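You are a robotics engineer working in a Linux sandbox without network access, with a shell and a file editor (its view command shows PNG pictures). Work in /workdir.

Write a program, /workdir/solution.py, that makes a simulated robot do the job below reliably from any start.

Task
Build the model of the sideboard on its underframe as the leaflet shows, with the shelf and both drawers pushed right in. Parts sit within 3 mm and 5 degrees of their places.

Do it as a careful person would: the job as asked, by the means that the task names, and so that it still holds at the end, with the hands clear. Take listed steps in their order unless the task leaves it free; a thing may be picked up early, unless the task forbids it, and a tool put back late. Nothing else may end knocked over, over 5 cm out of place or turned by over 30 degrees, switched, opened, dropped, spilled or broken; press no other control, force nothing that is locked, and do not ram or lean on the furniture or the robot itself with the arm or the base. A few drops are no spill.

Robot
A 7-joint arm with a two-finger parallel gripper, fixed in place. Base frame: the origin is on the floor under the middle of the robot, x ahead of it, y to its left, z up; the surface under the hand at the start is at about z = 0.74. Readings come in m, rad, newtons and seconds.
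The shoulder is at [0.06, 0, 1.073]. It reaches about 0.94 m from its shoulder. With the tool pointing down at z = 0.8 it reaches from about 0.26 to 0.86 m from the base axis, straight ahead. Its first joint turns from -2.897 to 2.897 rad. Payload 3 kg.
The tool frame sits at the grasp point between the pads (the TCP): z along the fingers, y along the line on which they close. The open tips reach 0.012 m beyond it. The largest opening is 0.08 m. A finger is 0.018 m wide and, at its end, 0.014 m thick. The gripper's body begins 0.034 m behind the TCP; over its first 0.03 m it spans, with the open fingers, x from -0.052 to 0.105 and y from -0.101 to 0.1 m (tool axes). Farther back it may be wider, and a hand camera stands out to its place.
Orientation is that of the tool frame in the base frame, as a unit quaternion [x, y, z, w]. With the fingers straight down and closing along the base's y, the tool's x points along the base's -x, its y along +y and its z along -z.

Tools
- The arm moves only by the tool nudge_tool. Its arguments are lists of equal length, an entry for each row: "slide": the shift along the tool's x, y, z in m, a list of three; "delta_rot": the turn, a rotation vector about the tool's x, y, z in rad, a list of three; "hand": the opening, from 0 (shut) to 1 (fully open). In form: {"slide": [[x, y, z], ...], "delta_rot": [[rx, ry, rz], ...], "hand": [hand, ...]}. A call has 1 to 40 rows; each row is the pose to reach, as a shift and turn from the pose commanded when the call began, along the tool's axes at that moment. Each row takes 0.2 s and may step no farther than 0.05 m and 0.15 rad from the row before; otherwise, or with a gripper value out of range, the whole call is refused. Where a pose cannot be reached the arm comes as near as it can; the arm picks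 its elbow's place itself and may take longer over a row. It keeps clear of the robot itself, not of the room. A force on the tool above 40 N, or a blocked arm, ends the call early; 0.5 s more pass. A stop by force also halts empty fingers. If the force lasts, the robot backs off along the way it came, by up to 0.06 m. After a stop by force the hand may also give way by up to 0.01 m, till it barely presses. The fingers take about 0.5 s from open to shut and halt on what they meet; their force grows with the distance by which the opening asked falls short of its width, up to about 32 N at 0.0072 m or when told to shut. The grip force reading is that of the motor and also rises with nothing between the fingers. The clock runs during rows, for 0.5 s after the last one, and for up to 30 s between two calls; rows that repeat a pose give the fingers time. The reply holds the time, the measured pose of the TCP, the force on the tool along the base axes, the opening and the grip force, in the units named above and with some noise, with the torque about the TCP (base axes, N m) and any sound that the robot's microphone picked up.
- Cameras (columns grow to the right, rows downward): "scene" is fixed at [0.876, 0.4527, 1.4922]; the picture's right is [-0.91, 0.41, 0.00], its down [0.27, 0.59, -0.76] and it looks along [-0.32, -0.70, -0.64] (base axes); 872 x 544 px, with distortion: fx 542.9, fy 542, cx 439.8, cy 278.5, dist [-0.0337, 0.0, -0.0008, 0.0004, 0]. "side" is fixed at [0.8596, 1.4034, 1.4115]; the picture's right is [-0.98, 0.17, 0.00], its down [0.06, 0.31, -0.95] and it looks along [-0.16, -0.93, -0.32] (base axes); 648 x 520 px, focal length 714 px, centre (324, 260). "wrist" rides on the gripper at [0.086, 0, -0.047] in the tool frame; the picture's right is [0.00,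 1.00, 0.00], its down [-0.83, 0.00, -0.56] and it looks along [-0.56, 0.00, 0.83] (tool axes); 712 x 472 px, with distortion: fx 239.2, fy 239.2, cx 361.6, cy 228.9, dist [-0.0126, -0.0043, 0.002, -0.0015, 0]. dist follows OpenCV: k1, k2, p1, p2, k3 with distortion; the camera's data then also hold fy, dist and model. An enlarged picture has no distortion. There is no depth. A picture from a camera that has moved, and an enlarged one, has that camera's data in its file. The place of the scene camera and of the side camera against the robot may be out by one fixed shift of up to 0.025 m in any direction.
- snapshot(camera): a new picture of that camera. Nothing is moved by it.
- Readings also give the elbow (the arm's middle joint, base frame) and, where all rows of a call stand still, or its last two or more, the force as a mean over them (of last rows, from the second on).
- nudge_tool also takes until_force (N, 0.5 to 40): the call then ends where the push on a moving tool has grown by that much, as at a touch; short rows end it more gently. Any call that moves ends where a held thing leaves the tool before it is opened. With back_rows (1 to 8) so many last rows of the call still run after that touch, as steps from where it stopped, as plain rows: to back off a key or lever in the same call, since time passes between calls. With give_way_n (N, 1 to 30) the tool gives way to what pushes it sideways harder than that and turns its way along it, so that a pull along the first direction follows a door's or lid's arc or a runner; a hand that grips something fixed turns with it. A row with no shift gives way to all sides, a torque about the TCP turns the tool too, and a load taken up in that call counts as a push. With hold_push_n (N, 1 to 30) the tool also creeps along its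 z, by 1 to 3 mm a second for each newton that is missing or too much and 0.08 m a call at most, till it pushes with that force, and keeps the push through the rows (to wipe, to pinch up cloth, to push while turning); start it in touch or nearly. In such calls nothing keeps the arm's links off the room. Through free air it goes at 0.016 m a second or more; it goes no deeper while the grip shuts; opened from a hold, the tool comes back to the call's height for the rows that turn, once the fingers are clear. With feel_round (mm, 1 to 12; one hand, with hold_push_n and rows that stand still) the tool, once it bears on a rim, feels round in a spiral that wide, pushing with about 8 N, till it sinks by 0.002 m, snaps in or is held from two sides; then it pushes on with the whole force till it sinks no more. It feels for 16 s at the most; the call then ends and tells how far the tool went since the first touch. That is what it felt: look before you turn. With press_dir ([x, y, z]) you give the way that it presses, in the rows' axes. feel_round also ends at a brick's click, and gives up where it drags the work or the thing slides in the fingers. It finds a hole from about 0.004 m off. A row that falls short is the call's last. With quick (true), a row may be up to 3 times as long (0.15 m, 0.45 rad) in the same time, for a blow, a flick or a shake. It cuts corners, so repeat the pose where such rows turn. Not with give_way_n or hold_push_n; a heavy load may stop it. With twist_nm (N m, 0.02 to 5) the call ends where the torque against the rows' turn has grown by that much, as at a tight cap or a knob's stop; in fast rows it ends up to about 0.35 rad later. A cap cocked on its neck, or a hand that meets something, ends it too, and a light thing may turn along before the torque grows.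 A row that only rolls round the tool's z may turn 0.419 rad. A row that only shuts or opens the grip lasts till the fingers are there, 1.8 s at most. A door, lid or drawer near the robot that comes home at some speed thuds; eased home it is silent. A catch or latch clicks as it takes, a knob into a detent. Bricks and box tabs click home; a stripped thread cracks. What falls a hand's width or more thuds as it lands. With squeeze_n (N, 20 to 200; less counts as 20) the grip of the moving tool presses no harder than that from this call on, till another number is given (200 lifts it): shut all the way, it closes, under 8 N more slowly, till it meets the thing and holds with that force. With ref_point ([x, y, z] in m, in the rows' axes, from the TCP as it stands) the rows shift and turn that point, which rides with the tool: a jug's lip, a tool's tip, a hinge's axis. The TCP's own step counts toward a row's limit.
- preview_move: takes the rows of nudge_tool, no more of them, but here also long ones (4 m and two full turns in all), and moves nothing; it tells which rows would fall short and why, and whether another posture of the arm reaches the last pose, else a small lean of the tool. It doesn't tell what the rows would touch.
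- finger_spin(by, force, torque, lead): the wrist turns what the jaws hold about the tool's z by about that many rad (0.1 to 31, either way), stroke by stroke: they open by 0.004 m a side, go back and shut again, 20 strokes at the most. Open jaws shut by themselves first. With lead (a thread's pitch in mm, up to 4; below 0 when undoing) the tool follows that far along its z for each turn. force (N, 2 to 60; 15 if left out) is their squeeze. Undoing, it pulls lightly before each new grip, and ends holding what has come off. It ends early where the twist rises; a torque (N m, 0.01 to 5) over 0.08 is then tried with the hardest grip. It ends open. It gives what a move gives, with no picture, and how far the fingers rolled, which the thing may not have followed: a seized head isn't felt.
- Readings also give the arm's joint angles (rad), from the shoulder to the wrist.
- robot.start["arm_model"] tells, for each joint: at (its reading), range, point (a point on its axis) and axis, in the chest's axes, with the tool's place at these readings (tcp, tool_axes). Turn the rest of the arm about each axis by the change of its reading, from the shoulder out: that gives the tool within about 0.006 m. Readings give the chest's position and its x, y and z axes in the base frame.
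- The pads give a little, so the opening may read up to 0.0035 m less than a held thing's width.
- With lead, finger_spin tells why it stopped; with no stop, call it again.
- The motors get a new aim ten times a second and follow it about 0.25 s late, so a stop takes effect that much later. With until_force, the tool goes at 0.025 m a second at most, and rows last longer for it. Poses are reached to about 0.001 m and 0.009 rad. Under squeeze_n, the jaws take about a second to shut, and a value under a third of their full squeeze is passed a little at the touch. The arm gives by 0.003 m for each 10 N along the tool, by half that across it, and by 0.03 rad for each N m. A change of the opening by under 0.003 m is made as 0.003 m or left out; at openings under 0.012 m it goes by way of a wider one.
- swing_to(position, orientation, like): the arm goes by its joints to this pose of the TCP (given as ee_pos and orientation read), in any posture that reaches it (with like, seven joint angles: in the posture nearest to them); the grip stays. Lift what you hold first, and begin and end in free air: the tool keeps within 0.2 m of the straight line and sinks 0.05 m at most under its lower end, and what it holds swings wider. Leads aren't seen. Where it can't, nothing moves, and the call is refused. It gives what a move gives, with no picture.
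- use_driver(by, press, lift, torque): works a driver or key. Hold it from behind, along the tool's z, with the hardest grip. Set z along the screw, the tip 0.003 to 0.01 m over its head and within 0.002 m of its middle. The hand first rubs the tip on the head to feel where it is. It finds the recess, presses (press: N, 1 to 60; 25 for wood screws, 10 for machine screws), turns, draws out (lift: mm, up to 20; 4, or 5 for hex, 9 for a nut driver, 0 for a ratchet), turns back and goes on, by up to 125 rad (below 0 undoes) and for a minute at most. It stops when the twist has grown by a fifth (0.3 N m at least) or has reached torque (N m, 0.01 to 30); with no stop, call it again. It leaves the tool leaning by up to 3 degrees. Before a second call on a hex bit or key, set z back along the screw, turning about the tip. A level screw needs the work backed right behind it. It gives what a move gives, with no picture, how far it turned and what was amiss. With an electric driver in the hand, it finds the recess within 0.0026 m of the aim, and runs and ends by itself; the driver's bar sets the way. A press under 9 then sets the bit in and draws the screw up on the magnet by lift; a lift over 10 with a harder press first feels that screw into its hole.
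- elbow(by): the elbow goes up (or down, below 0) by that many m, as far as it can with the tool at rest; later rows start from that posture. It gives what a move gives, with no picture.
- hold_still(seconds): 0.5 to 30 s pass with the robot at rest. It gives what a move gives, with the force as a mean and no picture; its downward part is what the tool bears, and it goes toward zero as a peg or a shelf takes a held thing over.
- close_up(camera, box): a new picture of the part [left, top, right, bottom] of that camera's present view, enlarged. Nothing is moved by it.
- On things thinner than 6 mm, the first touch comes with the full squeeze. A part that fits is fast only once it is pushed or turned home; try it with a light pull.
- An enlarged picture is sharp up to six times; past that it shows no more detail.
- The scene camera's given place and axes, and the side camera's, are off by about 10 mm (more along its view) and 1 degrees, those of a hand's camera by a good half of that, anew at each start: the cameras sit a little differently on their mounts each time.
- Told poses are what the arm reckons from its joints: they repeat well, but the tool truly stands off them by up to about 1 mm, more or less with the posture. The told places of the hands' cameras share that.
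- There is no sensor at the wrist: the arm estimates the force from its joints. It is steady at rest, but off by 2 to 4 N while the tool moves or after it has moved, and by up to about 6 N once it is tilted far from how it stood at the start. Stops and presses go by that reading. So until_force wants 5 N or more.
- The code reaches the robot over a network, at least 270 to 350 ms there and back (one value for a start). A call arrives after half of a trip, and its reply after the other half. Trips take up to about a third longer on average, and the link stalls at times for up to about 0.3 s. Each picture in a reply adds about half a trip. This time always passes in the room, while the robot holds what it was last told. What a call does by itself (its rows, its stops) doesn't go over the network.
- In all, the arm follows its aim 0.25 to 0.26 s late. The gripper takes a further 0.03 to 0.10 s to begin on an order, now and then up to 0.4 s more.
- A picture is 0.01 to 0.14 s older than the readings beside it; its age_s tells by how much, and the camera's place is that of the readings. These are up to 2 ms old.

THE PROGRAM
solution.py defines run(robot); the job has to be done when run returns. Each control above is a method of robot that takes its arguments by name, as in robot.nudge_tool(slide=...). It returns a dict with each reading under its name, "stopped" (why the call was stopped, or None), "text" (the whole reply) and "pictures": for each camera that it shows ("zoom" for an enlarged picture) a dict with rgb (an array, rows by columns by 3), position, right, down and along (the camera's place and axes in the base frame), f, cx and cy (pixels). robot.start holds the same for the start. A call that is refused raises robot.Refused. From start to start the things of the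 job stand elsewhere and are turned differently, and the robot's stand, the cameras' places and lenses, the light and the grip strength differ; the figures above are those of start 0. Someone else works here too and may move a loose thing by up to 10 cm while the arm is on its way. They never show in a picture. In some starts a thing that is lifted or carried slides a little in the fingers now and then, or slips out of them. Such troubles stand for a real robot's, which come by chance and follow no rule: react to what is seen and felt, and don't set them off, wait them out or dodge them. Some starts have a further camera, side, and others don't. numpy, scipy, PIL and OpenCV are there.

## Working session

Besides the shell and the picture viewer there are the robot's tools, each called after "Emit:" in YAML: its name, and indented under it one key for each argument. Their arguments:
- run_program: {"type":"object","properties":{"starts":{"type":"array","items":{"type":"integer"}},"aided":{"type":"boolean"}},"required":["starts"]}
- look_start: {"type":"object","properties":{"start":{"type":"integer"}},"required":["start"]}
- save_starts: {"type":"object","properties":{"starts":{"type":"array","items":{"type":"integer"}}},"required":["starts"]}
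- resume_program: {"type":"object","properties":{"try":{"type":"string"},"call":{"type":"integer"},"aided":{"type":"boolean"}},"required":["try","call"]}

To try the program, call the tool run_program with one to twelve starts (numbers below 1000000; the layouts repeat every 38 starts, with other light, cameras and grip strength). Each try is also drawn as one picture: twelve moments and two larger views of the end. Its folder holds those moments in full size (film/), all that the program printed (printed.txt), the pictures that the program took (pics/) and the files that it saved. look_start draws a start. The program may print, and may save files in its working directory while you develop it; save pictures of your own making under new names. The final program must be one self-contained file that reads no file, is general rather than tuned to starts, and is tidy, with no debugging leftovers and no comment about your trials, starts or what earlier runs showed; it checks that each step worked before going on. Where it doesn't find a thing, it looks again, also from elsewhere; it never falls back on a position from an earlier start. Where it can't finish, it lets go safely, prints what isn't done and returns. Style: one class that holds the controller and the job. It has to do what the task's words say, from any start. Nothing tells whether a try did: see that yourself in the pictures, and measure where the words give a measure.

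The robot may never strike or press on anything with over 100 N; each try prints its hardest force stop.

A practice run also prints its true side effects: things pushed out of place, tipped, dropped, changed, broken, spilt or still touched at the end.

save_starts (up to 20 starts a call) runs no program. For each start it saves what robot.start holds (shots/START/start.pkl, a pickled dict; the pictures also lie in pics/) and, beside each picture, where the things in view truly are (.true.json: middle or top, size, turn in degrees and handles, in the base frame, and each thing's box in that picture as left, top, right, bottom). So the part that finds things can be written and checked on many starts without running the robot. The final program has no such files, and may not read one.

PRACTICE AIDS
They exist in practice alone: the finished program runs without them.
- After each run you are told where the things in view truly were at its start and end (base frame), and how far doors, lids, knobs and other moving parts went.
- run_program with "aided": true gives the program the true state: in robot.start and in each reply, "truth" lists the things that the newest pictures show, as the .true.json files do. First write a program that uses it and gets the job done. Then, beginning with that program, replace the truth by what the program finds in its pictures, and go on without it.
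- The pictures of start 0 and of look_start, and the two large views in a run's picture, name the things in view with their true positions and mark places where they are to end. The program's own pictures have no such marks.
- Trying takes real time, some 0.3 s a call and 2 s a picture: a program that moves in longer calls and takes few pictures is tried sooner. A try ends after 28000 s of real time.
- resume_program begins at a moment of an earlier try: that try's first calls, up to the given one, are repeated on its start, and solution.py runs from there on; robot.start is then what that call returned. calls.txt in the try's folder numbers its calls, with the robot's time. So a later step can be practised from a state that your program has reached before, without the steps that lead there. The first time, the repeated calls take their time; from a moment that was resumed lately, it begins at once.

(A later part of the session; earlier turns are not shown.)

```bash
cd /workdir; cat src/10_geom.py src/15_arm.py src/17_joints.py src/20_shapes.py src/25_kit.py
```

```text
import itertools
from contextlib import suppress
from types import SimpleNamespace

import cv2
import numpy as np
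from scipy import fft
from scipy.ndimage import gaussian_filter
from scipy.optimize import least_squares
from scipy.spatial.transform import Rotation

MM = 0.001
EYE = np.eye(4)


# ---------------------------------------------------------------- poses (4 x 4 matrices)

def pose(position=(0, 0, 0), turn=(0, 0, 0)):
    """A pose from a position and a rotation vector or matrix."""
    turn = np.asarray(turn, float)
    result = np.eye(4)
    result[:3, :3] = turn if turn.ndim == 2 else Rotation.from_rotvec(turn).as_matrix()
    result[:3, 3] = position
    return result


def flat(x, y, z=0.0, yaw=0.0):
    return pose((x, y, z), (0, 0, yaw))


def at_mm(x, y, z, degrees=0):
    return flat(x * MM, y * MM, z * MM, np.radians(degrees))


def inv(a):
    return pose(-a[:3, :3].T @ a[:3, 3], a[:3, :3].T)


def apply(a, points):
    return np.asarray(points, float) @ a[:3, :3].T + a[:3, 3]


def shifted(a, by):
    return pose(a[:3, 3] + by, a[:3, :3])


def rotvec(a):
    return Rotation.from_matrix(a[:3, :3]).as_rotvec()


def yaw_of(a):
    return np.arctan2(a[1, 0], a[0, 0])


def wrap(angle):
    return (angle + np.pi) % (2 * np.pi) - np.pi


def norm(v, axis=-1):
    return np.linalg.norm(v, axis=axis)

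# ---------------------------------------------------------------- the arm and its hand

SHOULDER = np.array([0.06, 0.0, 1.073])
DOWN = np.diag([-1.0, 1.0, -1.0])
UP = np.array([0.0, 0.0, 1.0])
CAMERA_MOUNT = pose((0.0858, 0.0, -0.0479), Rotation.from_euler("zy", (np.pi / 2, -0.5974)).as_matrix())
TABLE_HEIGHT = 0.74
WIDEST = 0.08
ROW_SHIFT, ROW_TURN, ROWS = 0.045, 0.14, 40
STRIDE = 0.01
MAST = np.array([-0.15, 0.17])
TWIST_LIMITS = (-2.07, 3.64)
UPPER_ARM, FOREARM = 0.3266, 0.3928
ARM_LENGTH = UPPER_ARM + FOREARM
NEAREST = 0.3
WRIST_ROLL = np.array([0, 0, 0, 0, 1, 0, -1])


def to_polar(tool):
    """Bearing and distance from the shoulder, height, twist of the hand and its lean."""
    x, y = tool[:2, 3] - SHOULDER[:2]
    bearing = np.arctan2(y, x)
    turn = flat(0, 0, 0, -bearing)[:3, :3] @ tool[:3, :3]
    axis = np.cross(-UP, turn[:, 2])
    lean = axis / max(norm(axis), 1e-9) * np.arctan2(norm(axis), -turn[2, 2])
    middle = np.mean(TWIST_LIMITS)
    twist = middle + wrap(yaw_of(pose(turn=-lean)[:3, :3] @ turn @ DOWN) - middle)
    return np.array([bearing, np.hypot(x, y), tool[2, 3], twist, lean[0], lean[1]])


def from_polar(*values):
    """The tool pose, or a row of them; with no twist and lean it points down, its camera toward the robot."""
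    bearing, radius, height, twist, lean_x, lean_y = np.broadcast_arrays(*values, *[0.0] * (6 - len(values)))
    heading, lean, roll = (Rotation.from_rotvec(turn) for turn in (
        np.multiply.outer(bearing, UP), np.stack([lean_x, lean_y, 0 * lean_x], -1), np.multiply.outer(twist, UP)))
    result = np.zeros(bearing.shape + (4, 4)) + EYE
    result[..., :3, :3] = (heading * lean * roll).as_matrix() @ DOWN
    result[..., :3, 3] = np.stack([SHOULDER[0] + radius * np.cos(bearing), radius * np.sin(bearing), height], -1)
    return result


def stretch(tool):
    """How far the wrist is from the shoulder at this tool pose, or at a row of them."""
    to_hand = tool[..., :3, 3] - 0.207 * tool[..., :3, 2] - SHOULDER
    along = (to_hand * tool[..., :3, 2]).sum(-1)
    return np.hypot(along, np.sqrt(norm(to_hand) ** 2 - along ** 2) - 0.088)


def cramp(polar):
    """Zero where the wrist has room to bend back for these polar values, above one where it may not."""
    _, radius, height, _, _, lean = polar.T
    wrist = radius + 1j * (height - SHOULDER[2]) - (0.088 - 0.207j) * np.exp(-1j * lean)
    fold = np.arccos(np.clip((FOREARM ** 2 + abs(wrist) ** 2 - UPPER_ARM ** 2) / (2 * FOREARM * abs(wrist)), -1, 1))
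    return np.maximum(0, fold - np.angle(wrist) - lean - 1.75) / 0.15


def within_reach(tool):
    """The pose, drawn toward the robot if the arm is too short for it, or away if it is too near."""
    outward = (tool[:3, 3] - SHOULDER) * (1, 1, 0)
    return shifted(tool, outward / norm(outward) * (max(0, NEAREST - norm(outward)) - 1.1 * max(0, stretch(tool) - ARM_LENGTH + 0.006)))


def strain(tool):
    """Zero where the arm gets to this pose with ease, above one where it may not."""
    twist = to_polar(tool)[3]
    return (max(0, stretch(tool) - ARM_LENGTH + 0.02) / 0.012
            + max(0, TWIST_LIMITS[0] + 0.3 - twist, twist - TWIST_LIMITS[1] + 0.3) / 0.4)


def rows_between(start, end, shift=ROW_SHIFT, turn=ROW_TURN):
    """Poses on the straight way from start to end."""
    way, spin = end[:3, 3] - start[:3, 3], rotvec(inv(start) @ end)
    count = int(np.ceil(max(norm(way) / shift, norm(spin) / turn, 1e-6)))
    return [shifted(start @ pose(turn=spin * part), way * part) for part in np.arange(1, count + 1) / count]


def way_around(start, end):
    """Polar values, a short step apart, on the way round the robot from one set of them to another."""
    change = np.abs(end - start)
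    way = np.hypot(change[0] * max(start[1], end[1]), change[1])
    spin = np.hypot(abs((end - start)[[0, 3]].sum()), norm(change[4:])) + change[0] * max(norm(start[4:]), norm(end[4:]))
    return np.linspace(start, end, 1 + int(np.ceil(max(way / STRIDE, spin / 0.045))))[1:]


def polars_round(tool, *radii):
    """The polar values of a tool pose, and of places on rings round it."""
    own = to_polar(tool)
    return [own] + [np.r_[to_polar(shifted(tool, radius * flat(0, 0, 0, yaw_of(tool) + angle)[:3, 0]))[:2], own[2:]]
                    for radius in radii for angle in np.arange(8) * np.pi / 4]


def carried(points, tools):
    """Where these points of the tool are at each of a row of its poses."""
    return points @ tools[:, :3, :3].transpose(0, 2, 1) + tools[:, None, :3, 3]


def lowest_way(stops, points, heights, cruise):
    """Polar values on the way by these stops, as low as a map of heights lets these points of the tool go.

    With a height to cruise at, the tool climbs to it gently and doesn't dip between the ends.
    """
    polar = np.vstack([stops[0]] + [way_around(a, b) for a, b in zip(stops, stops[1:])])
    ends, steps = np.array([stops[0][2], stops[-1][2]]), np.abs(np.subtract.outer(*[np.arange(len(polar))] * 2))
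    spots = carried(points, from_polar(*(polar * (1, 1, 0, 1, 1, 1)).T))
    least = (heights[cells_of(spots)] - spots[..., 2]).max(1)
    least[[0, -1]] = np.maximum(least[[0, -1]], ends)
    if cruise:
        least = np.maximum(least, np.minimum(max(cruise, ends.min()), (ends + 0.4 * STRIDE * steps[:, [0, -1]]).min(1)))
    polar[:, 2] = (least - STRIDE * np.maximum(steps - 2, 0)).max(1)
    return polar


def hand_boxes(opening):
    """Boxes round the fingers, the body, the camera and the wrist, in the tool frame."""
    half = opening / MM / 2
    fingers = [box(width, (side * half, side * (half + thickness)), span) for side in (-1, 1)
               for width, thickness, span in ((18, 14, (-8, 12)), (21, 20, (-20, -8)), (21, 27, (-34, -20)))]
    return np.array(fingers + [box(46, 202, (-55, -34)), box(63, 202, (-100, -55)), box((-52, -28), 60, (-85, -45)),
                               box((30, 107), 30, (-100, -44)), box(96, 96, (-260, -100))])


def tool_at(x, y, z, yaw=0, lean=0):
    """A tool pose in a thing's frame (mm, degrees).

    With no yaw it closes along y, its camera toward -x; a lean above zero lifts the camera.
    """
    return at_mm(x, y, z, yaw) @ pose(turn=DOWN) @ pose(turn=(0, np.radians(lean), 0))


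def make_grip(tool, width, spare):
    return SimpleNamespace(pose=tool, width=width * MM, opening=min((width + spare) * MM, WIDEST))

def make_arm(start):
    model = {name: np.array(values) for name, values in start["arm_model"].items()}
    chest = np.array(start["chest position"])
    return SimpleNamespace(at=model["at"], ends=model["range"].T, points=model["point"] + chest,
                           axes=model["axis"] / norm(model["axis"])[:, None], tcp=model["tcp"] + chest,
                           turn=Rotation.from_matrix(model["tool_axes"].T))


def arm_at(arm, postures):
    """For rows of joint angles: the tool's place and turn, and the points and axes of the joints."""
    turn, shift = Rotation.identity(len(postures)), np.zeros((len(postures), 3))
    points, axes = [], []
    for point, axis, angles in zip(arm.points, arm.axes, (postures - arm.at).T):
        points.append(turn.apply(point) + shift)
        axes.append(turn.apply(axis))
        turn = turn * Rotation.from_rotvec(np.outer(angles, axis))
        shift = points[-1] - turn.apply(point)
    return turn.apply(arm.tcp) + shift, turn * arm.turn, np.stack(points, 1), np.stack(axes, 1)


def follow(arm, postures, tool):
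    """Bring each posture to the tool pose by the least turns of its joints; also gives how each can swivel there."""
    for _ in range(3):
        place, turn, points, axes = arm_at(arm, postures)
        miss = np.c_[tool[:3, 3] - place, 0.2 * (Rotation.from_matrix(tool[:3, :3]) * turn.inv()).as_rotvec()]
        slopes = np.concatenate([np.cross(axes, place[:, None] - points), 0.2 * axes], 2)
        inverse = slopes @ np.linalg.inv(slopes.transpose(0, 2, 1) @ slopes + 1e-5 * np.eye(6))
        postures = postures + np.clip(np.einsum("njk,nk->nj", inverse, miss), -0.4, 0.4)
    idle = np.eye(7) - inverse @ slopes.transpose(0, 2, 1)
    swivel = idle[np.arange(len(idle)), norm(idle).argmax(1)]
    return postures, swivel / norm(swivel)[:, None]


def discomfort(arm, postures, tool, blocked):
    """High for postures that miss the pose, are wound up, near a joint's end, near the robot or like a blocked one."""
    place, _, points, axes = arm_at(arm, postures)
    elbow, hand = points[:, 3], np.stack([points[:, 5], points[:, 6], (points[:, 6] + place) / 2], 1)
    shoulder = SHOULDER + np.array([[-0.1], [0], [0.1]]) * axes[:, 1, None]
    shortfalls = np.c_[(0.25 - np.minimum(postures - arm.ends[0], arm.ends[1] - postures)) / 0.15,
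                       (0.23 - norm(hand[:, :, None] - shoulder[:, None]).min((1, 2))) / 0.05,
                       (0.19 - norm(elbow[:, :2] - MAST)) / 0.07, (1.15 - elbow[:, 2]) / 0.12]
    return ((np.maximum(shortfalls, 0) ** 4).sum(1) + norm(tool[:3, 3] - place) / 0.003 + 0.1 * postures[:, 2] ** 2 + 0.03 * postures[:, 4] ** 2
            + sum(10 * np.exp(-(norm(postures - posture) / 0.4) ** 2) for posture in blocked))


def next_swivel(arm, posture, rows, ahead, blocked):
    """After how many rows the arm should first swivel to get through them and those ahead, to which posture, and how hard it all is."""
    for swivels in (0, 5):
        postures, costs, firsts = np.array([posture]), np.zeros(1), [None]
        for count, row in enumerate(rows + ahead + (rows + ahead)[-1:] * 6):
            before, (postures, ways) = postures, follow(arm, postures, row)
            costs = costs + 0.5 * discomfort(arm, postures, row, blocked) + (norm(postures - before) / 0.5) ** 4
            fresh = np.arange(len(costs) * (count < len(rows) and count % 2 == 0))
            for _ in range(swivels):
                if not len(fresh):
                    break
                known, fresh = len(costs), np.tile(fresh, 4)
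                steps = 0.6 * np.where(np.arange(len(fresh))[:, None] < len(fresh) / 2, ways[fresh], WRIST_ROLL)
                turned, turned_ways = follow(arm, postures[fresh] + steps * np.repeat([1, -1, 1, -1], len(fresh) // 4)[:, None], row)
                added = 0.7 + discomfort(arm, turned, row, blocked) + 100 * (norm(turned - postures[fresh]) > 1.2)
                firsts += [firsts[k] or (count, posture) for k, posture in zip(fresh, turned)]
                postures, ways, costs = np.vstack([postures, turned]), np.vstack([ways, turned_ways]), np.r_[costs, costs[fresh] + added]
                order = np.argsort(costs)
                kept = order[np.sort(np.unique(np.rint(postures[order][:, [2, 4]] / 0.3), axis=0, return_index=True)[1])[:80]]
                postures, ways, costs, firsts = postures[kept], ways[kept], costs[kept], [firsts[k] for k in kept]
                fresh = np.flatnonzero(kept >= known)
        if costs.min() < 1.5:
            break
    return *(firsts[np.argmin(costs)] or (len(rows) - 1, None)), costs.min()

# ---------------------------------------------------------------- shapes

MAP_CELL, MAP_SIZE = 4 * MM, 560


def box(x, y, z):
    """A box from its spans in mm; a single number is a span about zero."""
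    spans = [(-s / 2, s / 2) if np.isscalar(s) else sorted(s) for s in (x, y, z)]
    return np.array(spans, float).T * MM


def about(middle, size):
    return middle - size / 2, middle + size / 2


def make_shape(solids, cuts=(), rings=()):
    """Points on the edges of a solid made of boxes and on rings (pose, radius in mm), and boxes that fill it."""
    ticks = [np.unique(np.round([b[:, k] for b in list(solids) + list(cuts)], 6)) for k in range(3)]
    middles = np.stack(np.meshgrid(*[(t[1:] + t[:-1]) / 2 for t in ticks], indexing="ij"), -1)
    full = np.zeros(middles.shape[:3], bool)
    for boxes, value in ((solids, True), (cuts, False)):
        for low, high in boxes:
            full[((middles > low) & (middles < high)).all(-1)] = value
    padded = np.pad(full, 1)
    points, along, outward, weight = [], [], [], []
    for axis in range(3):
        a, b = (axis + 1) % 3, (axis + 2) % 3
        cells = padded.transpose(a, b, axis).astype(int)
        for i, j in np.ndindex(len(ticks[a]), len(ticks[b])):
            around = cells[i:i + 2, j:j + 2].reshape(4, -1)
            sides = np.array([[1, 1, -1, -1], [1, -1, 1, -1]]) @ around * (around.sum(0) % 2)
            begin = 0
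            for side, run in itertools.groupby(map(tuple, sides.T)):
                end = begin + len(list(run))
                if any(side):
                    low, high = ticks[axis][begin - 1], ticks[axis][end - 1]
                    length = (high - low) / MM
                    count = int(np.ceil(length / (2.0 if length < 30 else 4.0)))
                    inset = min(1.3, length / 2) * MM
                    for value in np.linspace(low + inset, high - inset, count):
                        points.append(np.roll([value, ticks[a][i], ticks[b][j]], axis))
                        along.append(np.eye(3)[axis])
                        outward.append(np.roll([0, *side], axis))
                        weight.append(1.0 if around[:, begin].sum() == 1 else 0.4)
                begin = end
    for ring, radius in rings:
        for angle in np.linspace(0, 2 * np.pi, 10, endpoint=False):
            spoke = ring @ flat(0, 0, 0, angle)
            points.append(apply(spoke, (radius * MM, 0, 0)))
            along.append(spoke[:3, 1])
            outward.append(spoke[:3, 2])
            weight.append(1.0)
    boxes = []
    while full.any():
        low = np.argwhere(full)[0]
        high = low + 1
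        for axis in range(3):
            while high[axis] < full.shape[axis] and full[tuple(map(slice, low, high + np.eye(3, dtype=int)[axis]))].all():
                high[axis] += 1
        full[tuple(map(slice, low, high))] = False
        boxes.append([[ticks[k][corner[k]] for k in range(3)] for corner in (low, high)])
    return SimpleNamespace(points=np.array(points), along=np.array(along, float), weight=np.array(weight),
                           outward=np.array(outward, float), solids=[(EYE, np.array(boxes))],
                           hull=np.array([[t[0] for t in ticks], [t[-1] for t in ticks]]))


def placed(shape, where):
    """The solids of a shape at a pose."""
    return [(where @ at, boxes) for at, boxes in shape.solids]


def corners(shape):
    return np.array(list(itertools.product(*shape.hull.T)))


def apart(shape, a, b):
    """How far a shape's corners move, at most, from one pose to another."""
    return norm(apply(a, corners(shape)) - apply(b, corners(shape))).max()


def unseated(shape, where, seat):
    """How far a shape's corners are beside or above where they belong, at most."""
    ways = apply(where, corners(shape)) - apply(seat, corners(shape))
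    return norm(np.maximum(ways, (-np.inf, -np.inf, 0))).max()


def join(members):
    """One shape from pairs of shape and pose."""
    def turned(name):
        return np.vstack([getattr(shape, name) @ at[:3, :3].T for shape, at in members])
    points = np.vstack([apply(at, shape.points) for shape, at in members])
    return SimpleNamespace(points=points, hull=np.array([points.min(0), points.max(0)]),
                           along=turned("along"), outward=turned("outward"),
                           weight=np.concatenate([shape.weight for shape, _ in members]),
                           solids=[solid for shape, at in members for solid in placed(shape, at)])


def filling(solids, spacing):
    """Points that fill these solids, out to their corners."""
    return np.vstack([apply(at, np.stack(np.meshgrid(*map(np.linspace, low, high, 2 + ((high - low) / spacing).astype(int))), -1).reshape(-1, 3))
                      for at, boxes in solids for low, high in boxes])


def cells_of(points):
    """The cells of a map of the table under these points."""
    return tuple(np.moveaxis(np.clip(points[..., :2] / MAP_CELL + MAP_SIZE / 2, 0, MAP_SIZE - 1).astype(int), -1, 0))


def height_map(solids, margin):
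    """A map of how high these solids reach, each grown sideways by the margin."""
    heights = np.zeros((MAP_SIZE, MAP_SIZE), np.float32)
    for solid in solids:
        points = filling([solid], 0.012)
        np.maximum.at(heights, cells_of(points), points[:, 2])
    return cv2.dilate(heights, cv2.getStructuringElement(cv2.MORPH_ELLIPSE, (2 * round(margin / MAP_CELL) + 1,) * 2))


def depth_map(points):
    """A map of how far inside the outline round these points each place is."""
    inside = cv2.fillConvexPoly(np.zeros((MAP_SIZE, MAP_SIZE), np.uint8), cv2.convexHull(np.int32(cells_of(points)[::-1]).T.copy()), 1)
    return (cv2.distanceTransform(inside, cv2.DIST_L2, 5) - cv2.distanceTransform(1 - inside, cv2.DIST_L2, 5)) * MAP_CELL


def clearance(solids, obstacles, far=0.05):
    """A lower bound of the distance between two sets of solids; below zero they overlap."""
    def unpack(group):
        return (np.vstack([apply(at, boxes.mean(1)) for at, boxes in group]),
                np.vstack([np.repeat(at[None, :3, :3], len(boxes), 0) for at, boxes in group]).transpose(0, 2, 1),
                np.vstack([(boxes[:, 1] - boxes[:, 0]) / 2 for _, boxes in group]))
    (middle_a, axes_a, half_a), (middle_b, axes_b, half_b) = unpack(solids), unpack(obstacles)
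    outside = np.abs(np.einsum("abk,bjk->abj", middle_a[:, None] - middle_b, axes_b)) - half_b
    a, b = np.nonzero(norm(np.maximum(outside, 0)) - norm(half_a)[:, None] < far)
    crossed = np.cross(axes_a[a, :, None], axes_b[b, None]).reshape(-1, 9, 3)
    crossed = np.where(norm(crossed)[..., None] > 1e-3, crossed, UP)
    ways = np.hstack([axes_a[a], axes_b[b], crossed / norm(crossed)[..., None]])
    gaps = np.abs(np.einsum("nwk,nk->nw", ways, middle_a[a] - middle_b[b]))
    for axes, half in ((axes_a[a], half_a[a]), (axes_b[b], half_b[b])):
        gaps -= np.einsum("nwj,nj->nw", np.abs(ways @ axes.transpose(0, 2, 1)), half)
    return min(gaps.max(1).min(initial=far), far) if len(a) else far


# ---------------------------------------------------------------- the kit (mm)
# The model's x runs along it, its y to the back. Plates have their thickness along their own x.

STATIONS = (-163, -78, 0, 78, 163)
BAYS = [(a + b) / 2 for a, b in zip(STATIONS, STATIONS[1:])]
RACK_SLOTS = [-87.5 + 35 * k for k in range(6)]
MORTISES = [box(about(x, 7.7), 16.7, (0, 11)) for x in STATIONS]
UPRIGHT = [box(7, 89.5, (10.5, 96.5))] + [box(7, about(y, 16), (0, 107)) for y in (-22.5, 22.5)]
LEAFLET_SLOPE = pose(turn=(np.pi / 3, 0, 0))
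KNOB = at_mm(0, -51.3, 19.35) @ pose(turn=(np.pi / 2, 0, 0))
HALF_TURN = flat(0, 0, 0, np.pi)


def rack_shape(slot):
    return make_shape([box(200, 100, (0, 30))], [box(about(x, slot), 100, (8, 30)) for x in RACK_SLOTS])


SHAPES = {
    "underframe": make_shape([box(300, about(y, 14), (24, 36)) for y in (-22.5, 22.5)]
                             + [box(about(x, 18), 84, (0, 24)) for x in (-135, 135)],
                             rings=[(at_mm(x, y, 44), 1.8) for x in (-120, 120) for y in (-22.5, 22.5)]),
    "bottom board": make_shape([box(342, 44.6, (0, 11))], MORTISES + [box(319, (13.3, 19.0), (5, 11))],
                               [(at_mm(x, 0, 11), 3.35) for x in (-120, 120)]),
    "top board": make_shape([box(348, 44.6, (0, 11))], MORTISES),
    "upright": make_shape(UPRIGHT),
    "grooved upright": make_shape(UPRIGHT, [box((-3.5, -1.1), 89.5, (50.5, 56.5))]),
    "wide panel": make_shape([box(5, 76.6, (0, 94))]),
    "narrow panel": make_shape([box(5, 69.5, (0, 94))]),
    "door": make_shape([box(5, 77, (0, 94))]),
    "shelf": make_shape([box(5, 74.4, (0, 80.5))]),
    "drawer": make_shape([box(69.8, 80, (0, 38.7))], [box(61.8, (-35, 36), (3, 38.7))], [(KNOB, 5.3)]),
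    "upright rack": rack_shape(8.4),
    "panel rack": rack_shape(6.4),
    "leaflet": join([(make_shape([box(420, (6, 306), (-2, 0)), box((8, 191), (30, 80), (0, 0.3))]), LEAFLET_SLOPE)]),
}
# Heights of the edges by which a thing is found from above.
LEVELS = {"underframe": (36,), "bottom board": (11,), "top board": (11,), "drawer": (38.7,), "upright rack": (30, 104.5, 115),
          "panel rack": (30, 102), "leaflet": (5, 26, 69, 265)}
PANELS = ("wide panel", "narrow panel", "door")
RACK_CONTENTS = {
    "upright rack": ["grooved upright"] * 2 + ["upright"] * 3 + ["shelf"],
    "panel rack": ["door", "door", "wide panel", "narrow panel", "narrow panel", "wide panel"],
}
PLATES = {kind for contents in RACK_CONTENTS.values() for kind in contents}
PARTS = PLATES | {"bottom board", "top board", "drawer"}


def in_slot(index):
    """Where a plate stands in a rack."""
    return at_mm(RACK_SLOTS[index], 0, 8)


def board_grips(depth, off_middle=0):
    """Across the board, the finger tips so many mm below its top."""
    return [make_grip(tool_at(x, 0, 23 - depth, yaw), 44.6, 7.4) for yaw in (0, 180) for x in {off_middle, -off_middle}]


def face_grips(kind):
    """On a plate's two faces, from above."""
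    thickness, height = (7, 79) if "upright" in kind else (5, 78)
    return [make_grip(tool_at(0, 0, height, yaw), thickness, 9) for yaw in (90, -90)]


def drawer_grips(*leans):
    """Across a drawer at its front, the hand leaning back from the model."""
    return [make_grip(tool_at(0, -37, 36, 90, -lean), 69.8, 11) for lean in leans]


def spare_grips(kind):
    """Grips by which to move a part that stands or lies badly."""
    if "board" in kind:
        return [grip for depth in (9, 4.5) for off_middle in (0, 35, 70, 105) for grip in board_grips(depth, off_middle)]
    if kind == "drawer":
        places = ([(0, y, 90, 69.8) for y in (0, -25, 25)] + [(x, y, 90, 4) for x in (-32.9, 32.9) for y in (-10, 10)]
                  + [(x, y, 0, width) for x in (-18, 18) for y, width in ((38, 4), (-37.5, 5))])
        return [make_grip(tool_at(x, y, 33, yaw + turn, lean), width, 11)
                for x, y, yaw, width in places for turn in (0, 180) for lean in (0, 20, -20, 30)]
    thickness, width, height = np.ptp(SHAPES[kind].hull, axis=0) / MM
    width, standing, places, inward = (61, 109.5, [106.3], 0.2) if "upright" in kind else (width, height - 6, [height - 18, height / 2], 0)
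    grips = []
    for side, yaw in ((1, 0), (-1, 180)):
        grips += [tool_at(side * inward * lean, 0, standing, yaw, lean) for lean in (15, 20, 25, 30, 35)]
        grips += [tool_at(-side * (lift - thickness / 2), 0, place - deeper, yaw, -lean) @ turn for place in places
                  for lean, lift, deeper, turn in ((45, 15.2, 0, EYE), (90, 12.3, 0, EYE), (90, 12.3, 0, HALF_TURN), (125, 15.3, 3.5, HALF_TURN))]
    return [make_grip(tool, width, 10) for tool in grips]


def next_grip(kind):
    """The tool pose by which a part is best taken again from where it is laid down."""
    return tool_at(0, -45, 15, -90, 45) if kind in PLATES else (drawer_grips(28) if kind == "drawer" else board_grips(9))[0].pose


def upper_face(kind, where):
    """Points on the face of a part that looks up."""
    hull, face = SHAPES[kind].hull, np.eye(3)[np.abs(where[2, :3]).argmax()]
    shares = np.array(list(itertools.product((-0.3, 0, 0.3), repeat=3))) * (1 - face) + 0.5 * np.sign(where[2, :3]) * face
    return apply(where, hull.mean(0) + np.unique(shares, axis=0) * np.ptp(hull, axis=0))


def like_poses(kind):
    """The turns of a part that change nothing: a plate may stand on either end."""
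    return [EYE, pose((0, 0, SHAPES[kind].hull[1, 2]), (np.pi, 0, 0))][:1 + (kind in PLATES)]


def lying(kind, roll=0, pitch=0, height=0):
    """Poses of a part with its middle over the origin and its lowest corner so high; a plate's top end is toward -y."""
    faces = [pose(turn=[[0, -side, 0], [0, 0, -1], [side, 0, 0]]) for side in (1, -1)] if kind in PLATES else [EYE]
    turns = [pose(turn=np.radians((roll, pitch, 0))) @ face for face in faces]
    spots = [apply(turn, corners(SHAPES[kind])) for turn in turns]
    return [shifted(turn, (*-points.mean(0)[:2], height * MM - points[:, 2].min())) for turn, points in zip(turns, spots)]


def leaning(kind):
    """Poses of a part that has come to rest on or against something."""
    if kind in PLATES:
        tilts = [(0, 0)] + [(angle, 0) for angle in (10, 25, 40, 57, 75)] + [(0, angle) for angle in (10, 25, 40, 57, 75)]
        return [lying(kind, *tilt, height)[0] for tilt in tilts for height in (0, 14, 30, 47) if height != 14 or not any(tilt)]
    tilts = [(0, 0), (0, 4), (0, 8), (0, 13), (0, 20)] + [(angle, 0) for angle in (15, -15, 35, -35, 55, -55)]
    return [lying(kind, *tilt, height)[0] for tilt in tilts for height in (0, 11, 24, 38) if not any(tilt) or height in (0, 38)]


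SHELF_LEVEL = pose(turn=[[0, 1, 0], [0, 0, -1], [-1, 0, 0]])
SHELF_PIVOT = at_mm(0, 0, 4)
SHELF_GRIPS = [make_grip(tool_at(0, 0, 69.5, 180, 52) @ inv(SHELF_PIVOT), 74.4, 10)]
BAY_DEPTH = 80.9 * MM
```

```bash
cd /workdir; cat src/30_vision.py src/35_find.py
```

```text
# ---------------------------------------------------------------- pictures

EDGE_CONTRAST = 0.07
PIXEL_NOISE = 1.0


def project(view, points):
    """Pixels of base-frame points; points behind the camera land far outside."""
    local = (points - view.pose[:3, 3]) @ view.pose[:3, :3]
    depth = np.maximum(local[..., 2], 1e-3)
    x, y = local[..., 0] / depth, local[..., 1] / depth
    r2 = x * x + y * y
    k1, k2, p1, p2 = view.dist[:4]
    gain = np.where(r2 < 3.6, 1 + k1 * r2 + k2 * r2 * r2, 50.0)
    u = x * gain + 2 * p1 * x * y + p2 * (r2 + 2 * x * x)
    v = y * gain + p1 * (r2 + 2 * y * y) + 2 * p2 * x * y
    return np.stack([view.fx * u + view.cx, view.fy * v + view.cy], -1)


def in_picture(view, pixels, margin=3):
    rows, cols = view.image.shape[:2]
    return ((pixels[..., 0] > margin) & (pixels[..., 0] < cols - 1 - margin)
            & (pixels[..., 1] > margin) & (pixels[..., 1] < rows - 1 - margin))


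def sample(image, pixels):
    grid = pixels.reshape(len(pixels), -1, 2).astype(np.float32)
    values = cv2.remap(image, grid, None, cv2.INTER_LINEAR, borderMode=cv2.BORDER_REPLICATE)
    return values.reshape(pixels.shape[:-1] + image.shape[2:])


def hidden(eye, points, solids, margin=0.0):
    """Which points do the solids, pairs of pose and boxes, hide from the eye?"""
    result = np.zeros(len(points), bool)
    for where, boxes in solids:
        origin = (eye - where[:3, 3]) @ where[:3, :3]
        rays = (points - eye) @ where[:3, :3]
        rays[np.abs(rays) < 1e-9] = 1e-9
        grown = boxes + np.array([[-margin], [margin]])
        hull = np.array([[grown[:, 0].min(0), grown[:, 1].max(0)]])
        chosen = np.flatnonzero(~result)
        for group in (hull, grown):
            t = (group[None] - origin) / rays[chosen, None, None]
            enter, leave = t.min(2).max(2), t.max(2).min(2)
            chosen = chosen[((enter < leave) & (enter < 1) & (leave > 0)).any(1)]
        result[chosen] = True
    return result


def visible_edges(view, shape, where, others):
    """The edge points of a shape that this view shows."""
    points = apply(where, shape.points)
    index = np.flatnonzero(in_picture(view, project(view, points)))
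    eye = view.pose[:3, 3]
    lifted = apply(where, shape.points[index] + 0.1 * MM * shape.outward[index])
    index = index[~hidden(eye, lifted, placed(shape, where))]
    index = index[~hidden(eye, points[index], view.hand)]
    return index[~hidden(eye, points[index], others, -0.2 * MM)]


def edge_profiles(view, shape, where, index, reach, taps):
    """Edge strength across each edge point, and how its pixel offset follows the pose.

    The pose changes by a shift and a turn along the shape's own axes.
    """
    points, along = shape.points[index], shape.along[index]
    probes = np.stack([points, points + MM * along] + [points + MM * e for e in np.eye(3)])
    pixels = project(view, apply(where, probes))
    tangent = pixels[1] - pixels[0]
    normal = tangent[:, ::-1] * (1, -1) / (norm(tangent)[:, None] + 1e-9)
    slope = np.einsum("knj,nj->nk", pixels[2:] - pixels[0], normal) / MM
    jacobian = np.hstack([slope, np.cross(points, slope)])
    step = np.maximum(reach(jacobian) / taps, 0.6)
    across = np.arange(-taps - 2, taps + 3)[None, None, :, None] * (step[:, None] * normal)[:, None, None]
    lengthwise = np.linspace(-0.8, 0.8, 5)[None, :, None, None] * tangent[:, None, None]
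    colour = sample(view.image, pixels[0][:, None, None] + lengthwise + across).mean(1)
    level = cv2.blur(colour.mean(2), (7, 1))[:, 1:-1]
    strength = norm(colour[:, 2:] - colour[:, :-2]) / (level + 25)
    strength *= (norm(tangent) > 0.35 * norm(slope) * MM)[:, None]
    return strength, jacobian, step


def edge_peaks(strength):
    """Clearness (0 to 1) and exact place of each peak of the profiles."""
    left, mid, right = strength[:, :-2], strength[:, 1:-1], strength[:, 2:]
    peak = (mid > left) & (mid >= right)
    clear = peak * mid ** 2 / (mid ** 2 + EDGE_CONTRAST ** 2)
    place = np.where(peak, 0.5 * (right - left) / np.maximum(2 * mid - left - right, 1e-9), 0)
    return clear, place + np.arange(mid.shape[1]) - mid.shape[1] // 2


def search_pose(views, shape, where, others, ranges, cells=6):
    """The pose on a grid of the given half ranges whose edges the pictures support best."""
    ranges = np.asarray(ranges, float)
    axes = [np.linspace(-r, r, 2 * cells + 1) if r else [0.0] for r in ranges]
    grid = np.array(list(itertools.product(*axes)))
    score = np.zeros(len(grid))
    taps = 4 * cells
    for view in views:
        index = visible_edges(view, shape, where, others)
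        index = index[::1 + len(index) // 400]
        if not len(index):
            continue
        strength, jacobian, step = edge_profiles(view, shape, where, index, lambda j: np.abs(j) @ ranges, taps)
        clear = edge_peaks(strength)[0].astype(np.float32)
        clear = cv2.GaussianBlur(cv2.dilate(clear, np.ones((1, 3))), (5, 1), 1.0)
        place = np.rint((jacobian / step[:, None]) @ grid.T).astype(int) + taps
        score += shape.weight[index] @ np.take_along_axis(clear, np.clip(place, 0, 2 * taps), 1)
    score *= 1 - 0.01 * ((grid / np.maximum(ranges, 1e-9)) ** 2).sum(1)
    best = grid[np.argmax(score)]
    return where @ pose(best[:3], best[3:])


def edge_length(view, shape, where, index):
    """How many pixels these edge points cover; edges that fall together count once."""
    ends = shape.points[index, None] + 2 * MM * np.array([[-1], [1]]) * shape.along[index, None]
    canvas = np.zeros(view.image.shape[:2], np.uint8)
    cv2.polylines(canvas, list(np.rint(project(view, apply(where, ends))).astype(np.int32)), False, 1, 2)
    return canvas.sum() / 3


def fit_pose(views, shape, where, others, spread, expected=None):
    """Refine a pose till the shape's edges lie on those in the pictures.

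    spread is how far each freedom is likely to be from the expected pose. The result tells the pose,
    the share of edges that were met (support) and their length less half of the rest's (worth).
    """
    spread = np.maximum(spread, 1e-7)
    expected = where if expected is None else expected
    seen = [(view, visible_edges(view, shape, where, others)) for view in views]
    seen = [(view, index) for view, index in seen if len(index)]
    result = SimpleNamespace(pose=where, support=0.0, worth=0.0, count=0, doubt=spread)
    if not seen:
        return result
    weight = np.concatenate([shape.weight[index] for _, index in seen])
    for width in (3.0, 2.0, 1.3, 1.0):
        parts = [edge_profiles(view, shape, where, index, lambda j: np.full(len(j), 7.0), 7) for view, index in seen]
        strength, jacobian, _ = (np.concatenate(p) for p in zip(*parts))
        clear, place = edge_peaks(strength)
        off = inv(expected) @ where
        off = np.r_[off[:3, 3], rotvec(off)]
        change = np.zeros(6)
        rows = np.arange(len(clear))
        for _ in range(4):
            miss = place - (jacobian @ change)[:, None]
            trust = clear * np.exp(-0.5 * (miss / width) ** 2)
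            pick = trust.argmax(1)
            trust = trust[rows, pick] * weight / PIXEL_NOISE ** 2
            normal = (jacobian.T * trust) @ jacobian + np.diag(spread ** -2.0)
            change = np.linalg.solve(normal, jacobian.T @ (trust * place[rows, pick]) - off / spread ** 2)
        where = where @ pose(change[:3], change[3:])
    met = clear[rows, pick] * (np.abs(miss[rows, pick]) < 1.2)
    result.pose, result.count = where, len(met)
    result.support = float(met @ weight / weight.sum())
    result.worth = sum(edge_length(view, shape, where, index[part > 0.5]) - 0.5 * edge_length(view, shape, where, index[part <= 0.5])
                       for (view, index), part in zip(seen, np.split(met, np.cumsum([len(index) for _, index in seen]))))
    result.doubt = np.sqrt(np.diag(np.linalg.inv(normal)))
    result.detail = (seen, place[rows, pick], jacobian, trust)  #DEV
    return result


def settle(views, shape, where, others):
    """Fit all six freedoms of a shape, from a rough guess of its pose."""
    middle = pose(shape.points.mean(0))
    shape, where = join([(shape, inv(middle))]), where @ middle
    ranges = np.r_[1, 1, 1, 1 / np.array([norm(np.delete(shape.points, k, 1)).max() for k in range(3)])]
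    for way in (9 * MM, 5 * MM, 3 * MM):
        for freedoms in ((0, 0, 1, 1, 1, 0), (1, 1, 0, 0, 0, 1)):
            where = search_pose(views, shape, where, others, way * ranges * freedoms, 5)
    for _ in range(2):
        fit = fit_pose(views, shape, where, others, 2 * MM * ranges)
        where = fit.pose
    fit.pose = where @ inv(middle)
    return fit

def make_view(picture, opening, correction):
    """A picture of the wrist camera, with the tool's pose and what the hand hides."""
    axes = np.stack([picture["right"], picture["down"], picture["along"]], 1)
    told = pose(picture["position"], Rotation.from_matrix(axes).as_matrix())
    tool = told @ inv(CAMERA_MOUNT)
    return SimpleNamespace(image=cv2.GaussianBlur(picture["rgb"].astype(np.float32), (0, 0), 0.6),
                           told=told, pose=told @ correction, tool=tool, hand=[(tool, hand_boxes(opening)[:7])],
                           fx=picture["f"], fy=picture.get("fy", picture["f"]), cx=picture["cx"], cy=picture["cy"],
                           dist=np.array(picture.get("dist", np.zeros(5)), float))


def rays_of(view, pixels):
    """Directions in the camera's frame, one unit deep, of these pixels."""
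    matrix = np.array([[view.fx, 0, view.cx], [0, view.fy, view.cy], [0, 0, 1]])
    plane = cv2.undistortPointsIter(np.asarray(pixels, float).reshape(-1, 1, 2), matrix, view.dist, None, None, (3, 30, 1e-9))
    return np.c_[plane[:, 0], np.ones(len(plane))]


def level_grid(middle, reach, cell, height):
    """A square of points at one height; the first index runs along x, the second along y."""
    ticks = np.arange(-reach, reach, cell)
    return np.stack(np.meshgrid(middle[0] + ticks, middle[1] + ticks, [height], indexing="ij"), -1)[:, :, 0].astype(np.float32)


def top_view(view, grid):
    """The picture as if all that it shows lay on the grid, and where that is in sight."""
    rows, cols = view.image.shape[:2]
    coarse = np.stack(np.meshgrid(np.arange(4, cols, 8), np.arange(4, rows, 8)), -1)
    covered = hidden(view.pose[:3, 3], apply(view.pose, 0.2 * rays_of(view, coarse)), view.hand, 2 * MM)
    covered = cv2.resize(covered.reshape(coarse.shape[:2]).astype(np.float32), (cols, rows))
    pixels = project(view, grid).astype(np.float32)
    return sample(view.image, pixels), in_picture(view, pixels) & (sample(covered, pixels) < 0.1)


def brightness(views, points, others):
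    """The mean brightness of each row of points, over the views that show them all."""
    found = []
    for view in views:
        pixels = project(view, points)
        if in_picture(view, pixels).all() and not hidden(view.pose[:3, 3], points.reshape(-1, 3), view.hand + others).any():
            found.append(sample(view.image, pixels).mean((1, 2)) / norm(points[0, 0] - view.pose[:3, 3]) ** 4)
    return np.sum(found, 0) if found else np.ones(len(points))


def blueness(colour):
    return np.log((colour[..., 2] + 12) / (colour[..., 0] + 12))


def match_specks(views, middle, height, search):
    """Marks on the table top that several views show: their number, the view's and the pixel."""
    cell, half = 1.25 * MM, 12
    grid = level_grid(middle, 0.55, cell, height)
    steps = int(search / cell)
    tops = [top_view(view, grid) for view in views]
    table = np.percentile(np.concatenate([blueness(image)[seen][::50] for image, seen in tops]), 85)
    maps = []
    for view, (image, seen) in zip(views, tops):
        bare = (blueness(cv2.blur(image, (5, 5))) > table - 0.3).astype(np.uint8)
        bare = cv2.morphologyEx(bare, cv2.MORPH_CLOSE, np.ones((7, 7)))
        bare &= seen & (norm(grid[..., :2] - view.pose[:2, 3]) < 1.1 * (view.pose[2, 3] - height))
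        grey = np.log(image.mean(-1) + 10)
        maps.append((cv2.GaussianBlur(grey, (0, 0), 1) - cv2.GaussianBlur(grey, (0, 0), 4), cv2.erode(bare, np.ones((2 * half + 3,) * 2))))
    border = half + steps + 1
    unused = np.pad(np.ones(np.array(grid.shape[:2]) - 2 * border, np.uint8), border)
    found, number = [], 0
    for marks, bare in maps:
        corners = cv2.goodFeaturesToTrack(marks, 70, 0.05, 14, mask=bare & unused, blockSize=9)
        for j, i in ([] if corners is None else corners[:, 0].astype(int)):
            unused[i - half:i + half, j - half:j + half] = 0
            patch = marks[i - half:i + half + 1, j - half:j + half + 1]
            sightings = []
            for index, (other, other_bare) in enumerate(maps):
                if other_bare[i, j]:
                    window = other[i - half - steps:i + half + steps + 1, j - half - steps:j + half + steps + 1]
                    peak = best_match(cv2.matchTemplate(window, patch, cv2.TM_CCOEFF_NORMED))
                    if peak is not None:
                        sightings.append((number, index, *project(views[index], grid[i, j] + np.r_[peak - steps, 0] * cell)))
            if len(sightings) > 1:
                found, number = found + sightings, number + 1
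    return np.array(found).reshape(-1, 4)


def best_match(scores):
    """Row and column of a clear, round peak, to a fraction of a cell."""
    _, top, _, (j, i) = cv2.minMaxLoc(scores)
    if top < 0.72 or not (0 < i < len(scores) - 1 and 0 < j < len(scores) - 1):
        return None
    s = scores[i - 1:i + 2, j - 1:j + 2]
    mixed = (s[0, 0] + s[2, 2] - s[0, 2] - s[2, 0]) / 4
    curve = np.array([[s[0, 1] - 2 * top + s[2, 1], mixed], [mixed, s[1, 0] - 2 * top + s[1, 2]]])
    if np.linalg.eigvalsh(curve)[1] > -0.03:
        return None
    return (i, j) - np.linalg.solve(curve, [(s[2, 1] - s[0, 1]) / 2, (s[1, 2] - s[1, 0]) / 2])


def calibrate(views, middle):
    """How the wrist camera sits on its mount, the table's height and the number of marks that agree.

    The answer is the one with which all views put each mark of the table top at the same place.
    """
    values = np.r_[np.zeros(6), TABLE_HEIGHT]
    told = np.array([view.told for view in views])
    agreeing = 0
    for search in (28 * MM, 6 * MM, 3 * MM):
        found = match_specks(views, middle, values[6], search)
        if len(found) < 30:
            break
        mark, index = found[:, :2].T.astype(int)
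        rays = rays_of(views[0], found[:, 2:])

        def misses(trial):
            cameras = (told @ pose(trial[:3], trial[3:6]))[index]
            way = np.einsum("nij,nj->ni", cameras[:, :3, :3], rays)
            above = cameras[:, 2, 3:] - trial[6]
            spots = cameras[:, :2, 3] - way[:, :2] * above / way[:, 2:]
            means = np.stack([np.bincount(mark, column) for column in spots.T], 1) / np.bincount(mark)[:, None]
            return np.r_[((spots - means[mark]) * 0.3 / above).ravel(), np.full(60, trial[6] - TABLE_HEIGHT)] / MM

        for scale in (search / MM / 6, 0.4):
            values = least_squares(misses, values, loss="cauchy", f_scale=scale, x_scale=MM).x
        agreeing = int((np.abs(misses(values)[:2 * len(mark)]) < 0.5).sum() // 2)
        for view in views:
            view.pose = view.told @ pose(values[:3], values[3:6])
    return pose(values[:3], values[3:6]), values[6], agreeing


def level_edges(views, grid):
    """The edges that the views agree on at the grid's height, as complex numbers of twice their angle."""
    total, count = np.zeros(grid.shape[:2], np.complex64), np.full(grid.shape[:2], 0.6, np.float32)
    for view in views:
        image, seen = top_view(view, grid)
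        along_x, along_y = cv2.Sobel(image, -1, 0, 1) / 4, cv2.Sobel(image, -1, 1, 0) / 4
        edges = ((along_x + 1j * along_y) ** 2).sum(-1)
        faint = (2 * EDGE_CONTRAST * (cv2.blur(image.mean(-1), (5, 5)) + 25)) ** 2
        weight = seen / (1 + (norm(grid - view.pose[:3, 3]) / 0.6) ** 4)
        total += weight * edges / (np.abs(edges) + faint)
        count += weight
    return gaussian_filter(total / count, 0.8)


def likely_poses(views, shape, table, levels, middle, reach, turn, count):
    """Poses of a shape on the table that suit the edges at these levels over it (mm)."""
    points, along = shape.points, shape.along
    radius = norm(points[:, :2]).max()
    cell = max(2 * MM, radius / 70)
    layers = []
    for level in np.array(levels) * MM:
        grid = level_grid(middle, (fft.next_fast_len(int(2 * (reach + radius) / cell)) - 0.5) * cell / 2, cell, table + level)
        chosen = (np.abs(points[:, 2] - level) < 4 * MM) & (np.abs(along[:, 2]) < 0.9)
        layers.append((fft.fft2(level_edges(views, grid)), points[chosen, 0] + 1j * points[chosen, 1],
                       -np.exp(2j * np.arctan2(along[chosen, 1], along[chosen, 0]))))
    best, best_yaw = np.full(grid.shape[:2], -np.inf), np.zeros(grid.shape[:2])
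    for yaw in np.arange(0, turn, min(2.5 * cell / radius, 0.08)):
        spectrum = 0
        for edges, spots, angles in layers:
            pattern = np.zeros(edges.shape, np.complex64)
            cells = spots * np.exp(1j * yaw) / cell
            np.add.at(pattern, (np.rint(cells.real).astype(int), np.rint(cells.imag).astype(int)), angles * np.exp(2j * yaw))
            spectrum = spectrum + edges * fft.fft2(pattern).conj()
        score = fft.ifft2(spectrum).real
        best_yaw[score > best] = yaw
        best = np.maximum(best, score)
    best[norm(grid[..., :2] - middle[:2]) > reach] = -np.inf
    poses = []
    for _ in range(count):
        peak = np.unravel_index(best.argmax(), best.shape)
        poses.append(flat(*grid[peak][:2], table, best_yaw[peak]))
        best[norm(grid[..., :2] - grid[peak][:2]) < radius / 6] = -np.inf
    return poses
```

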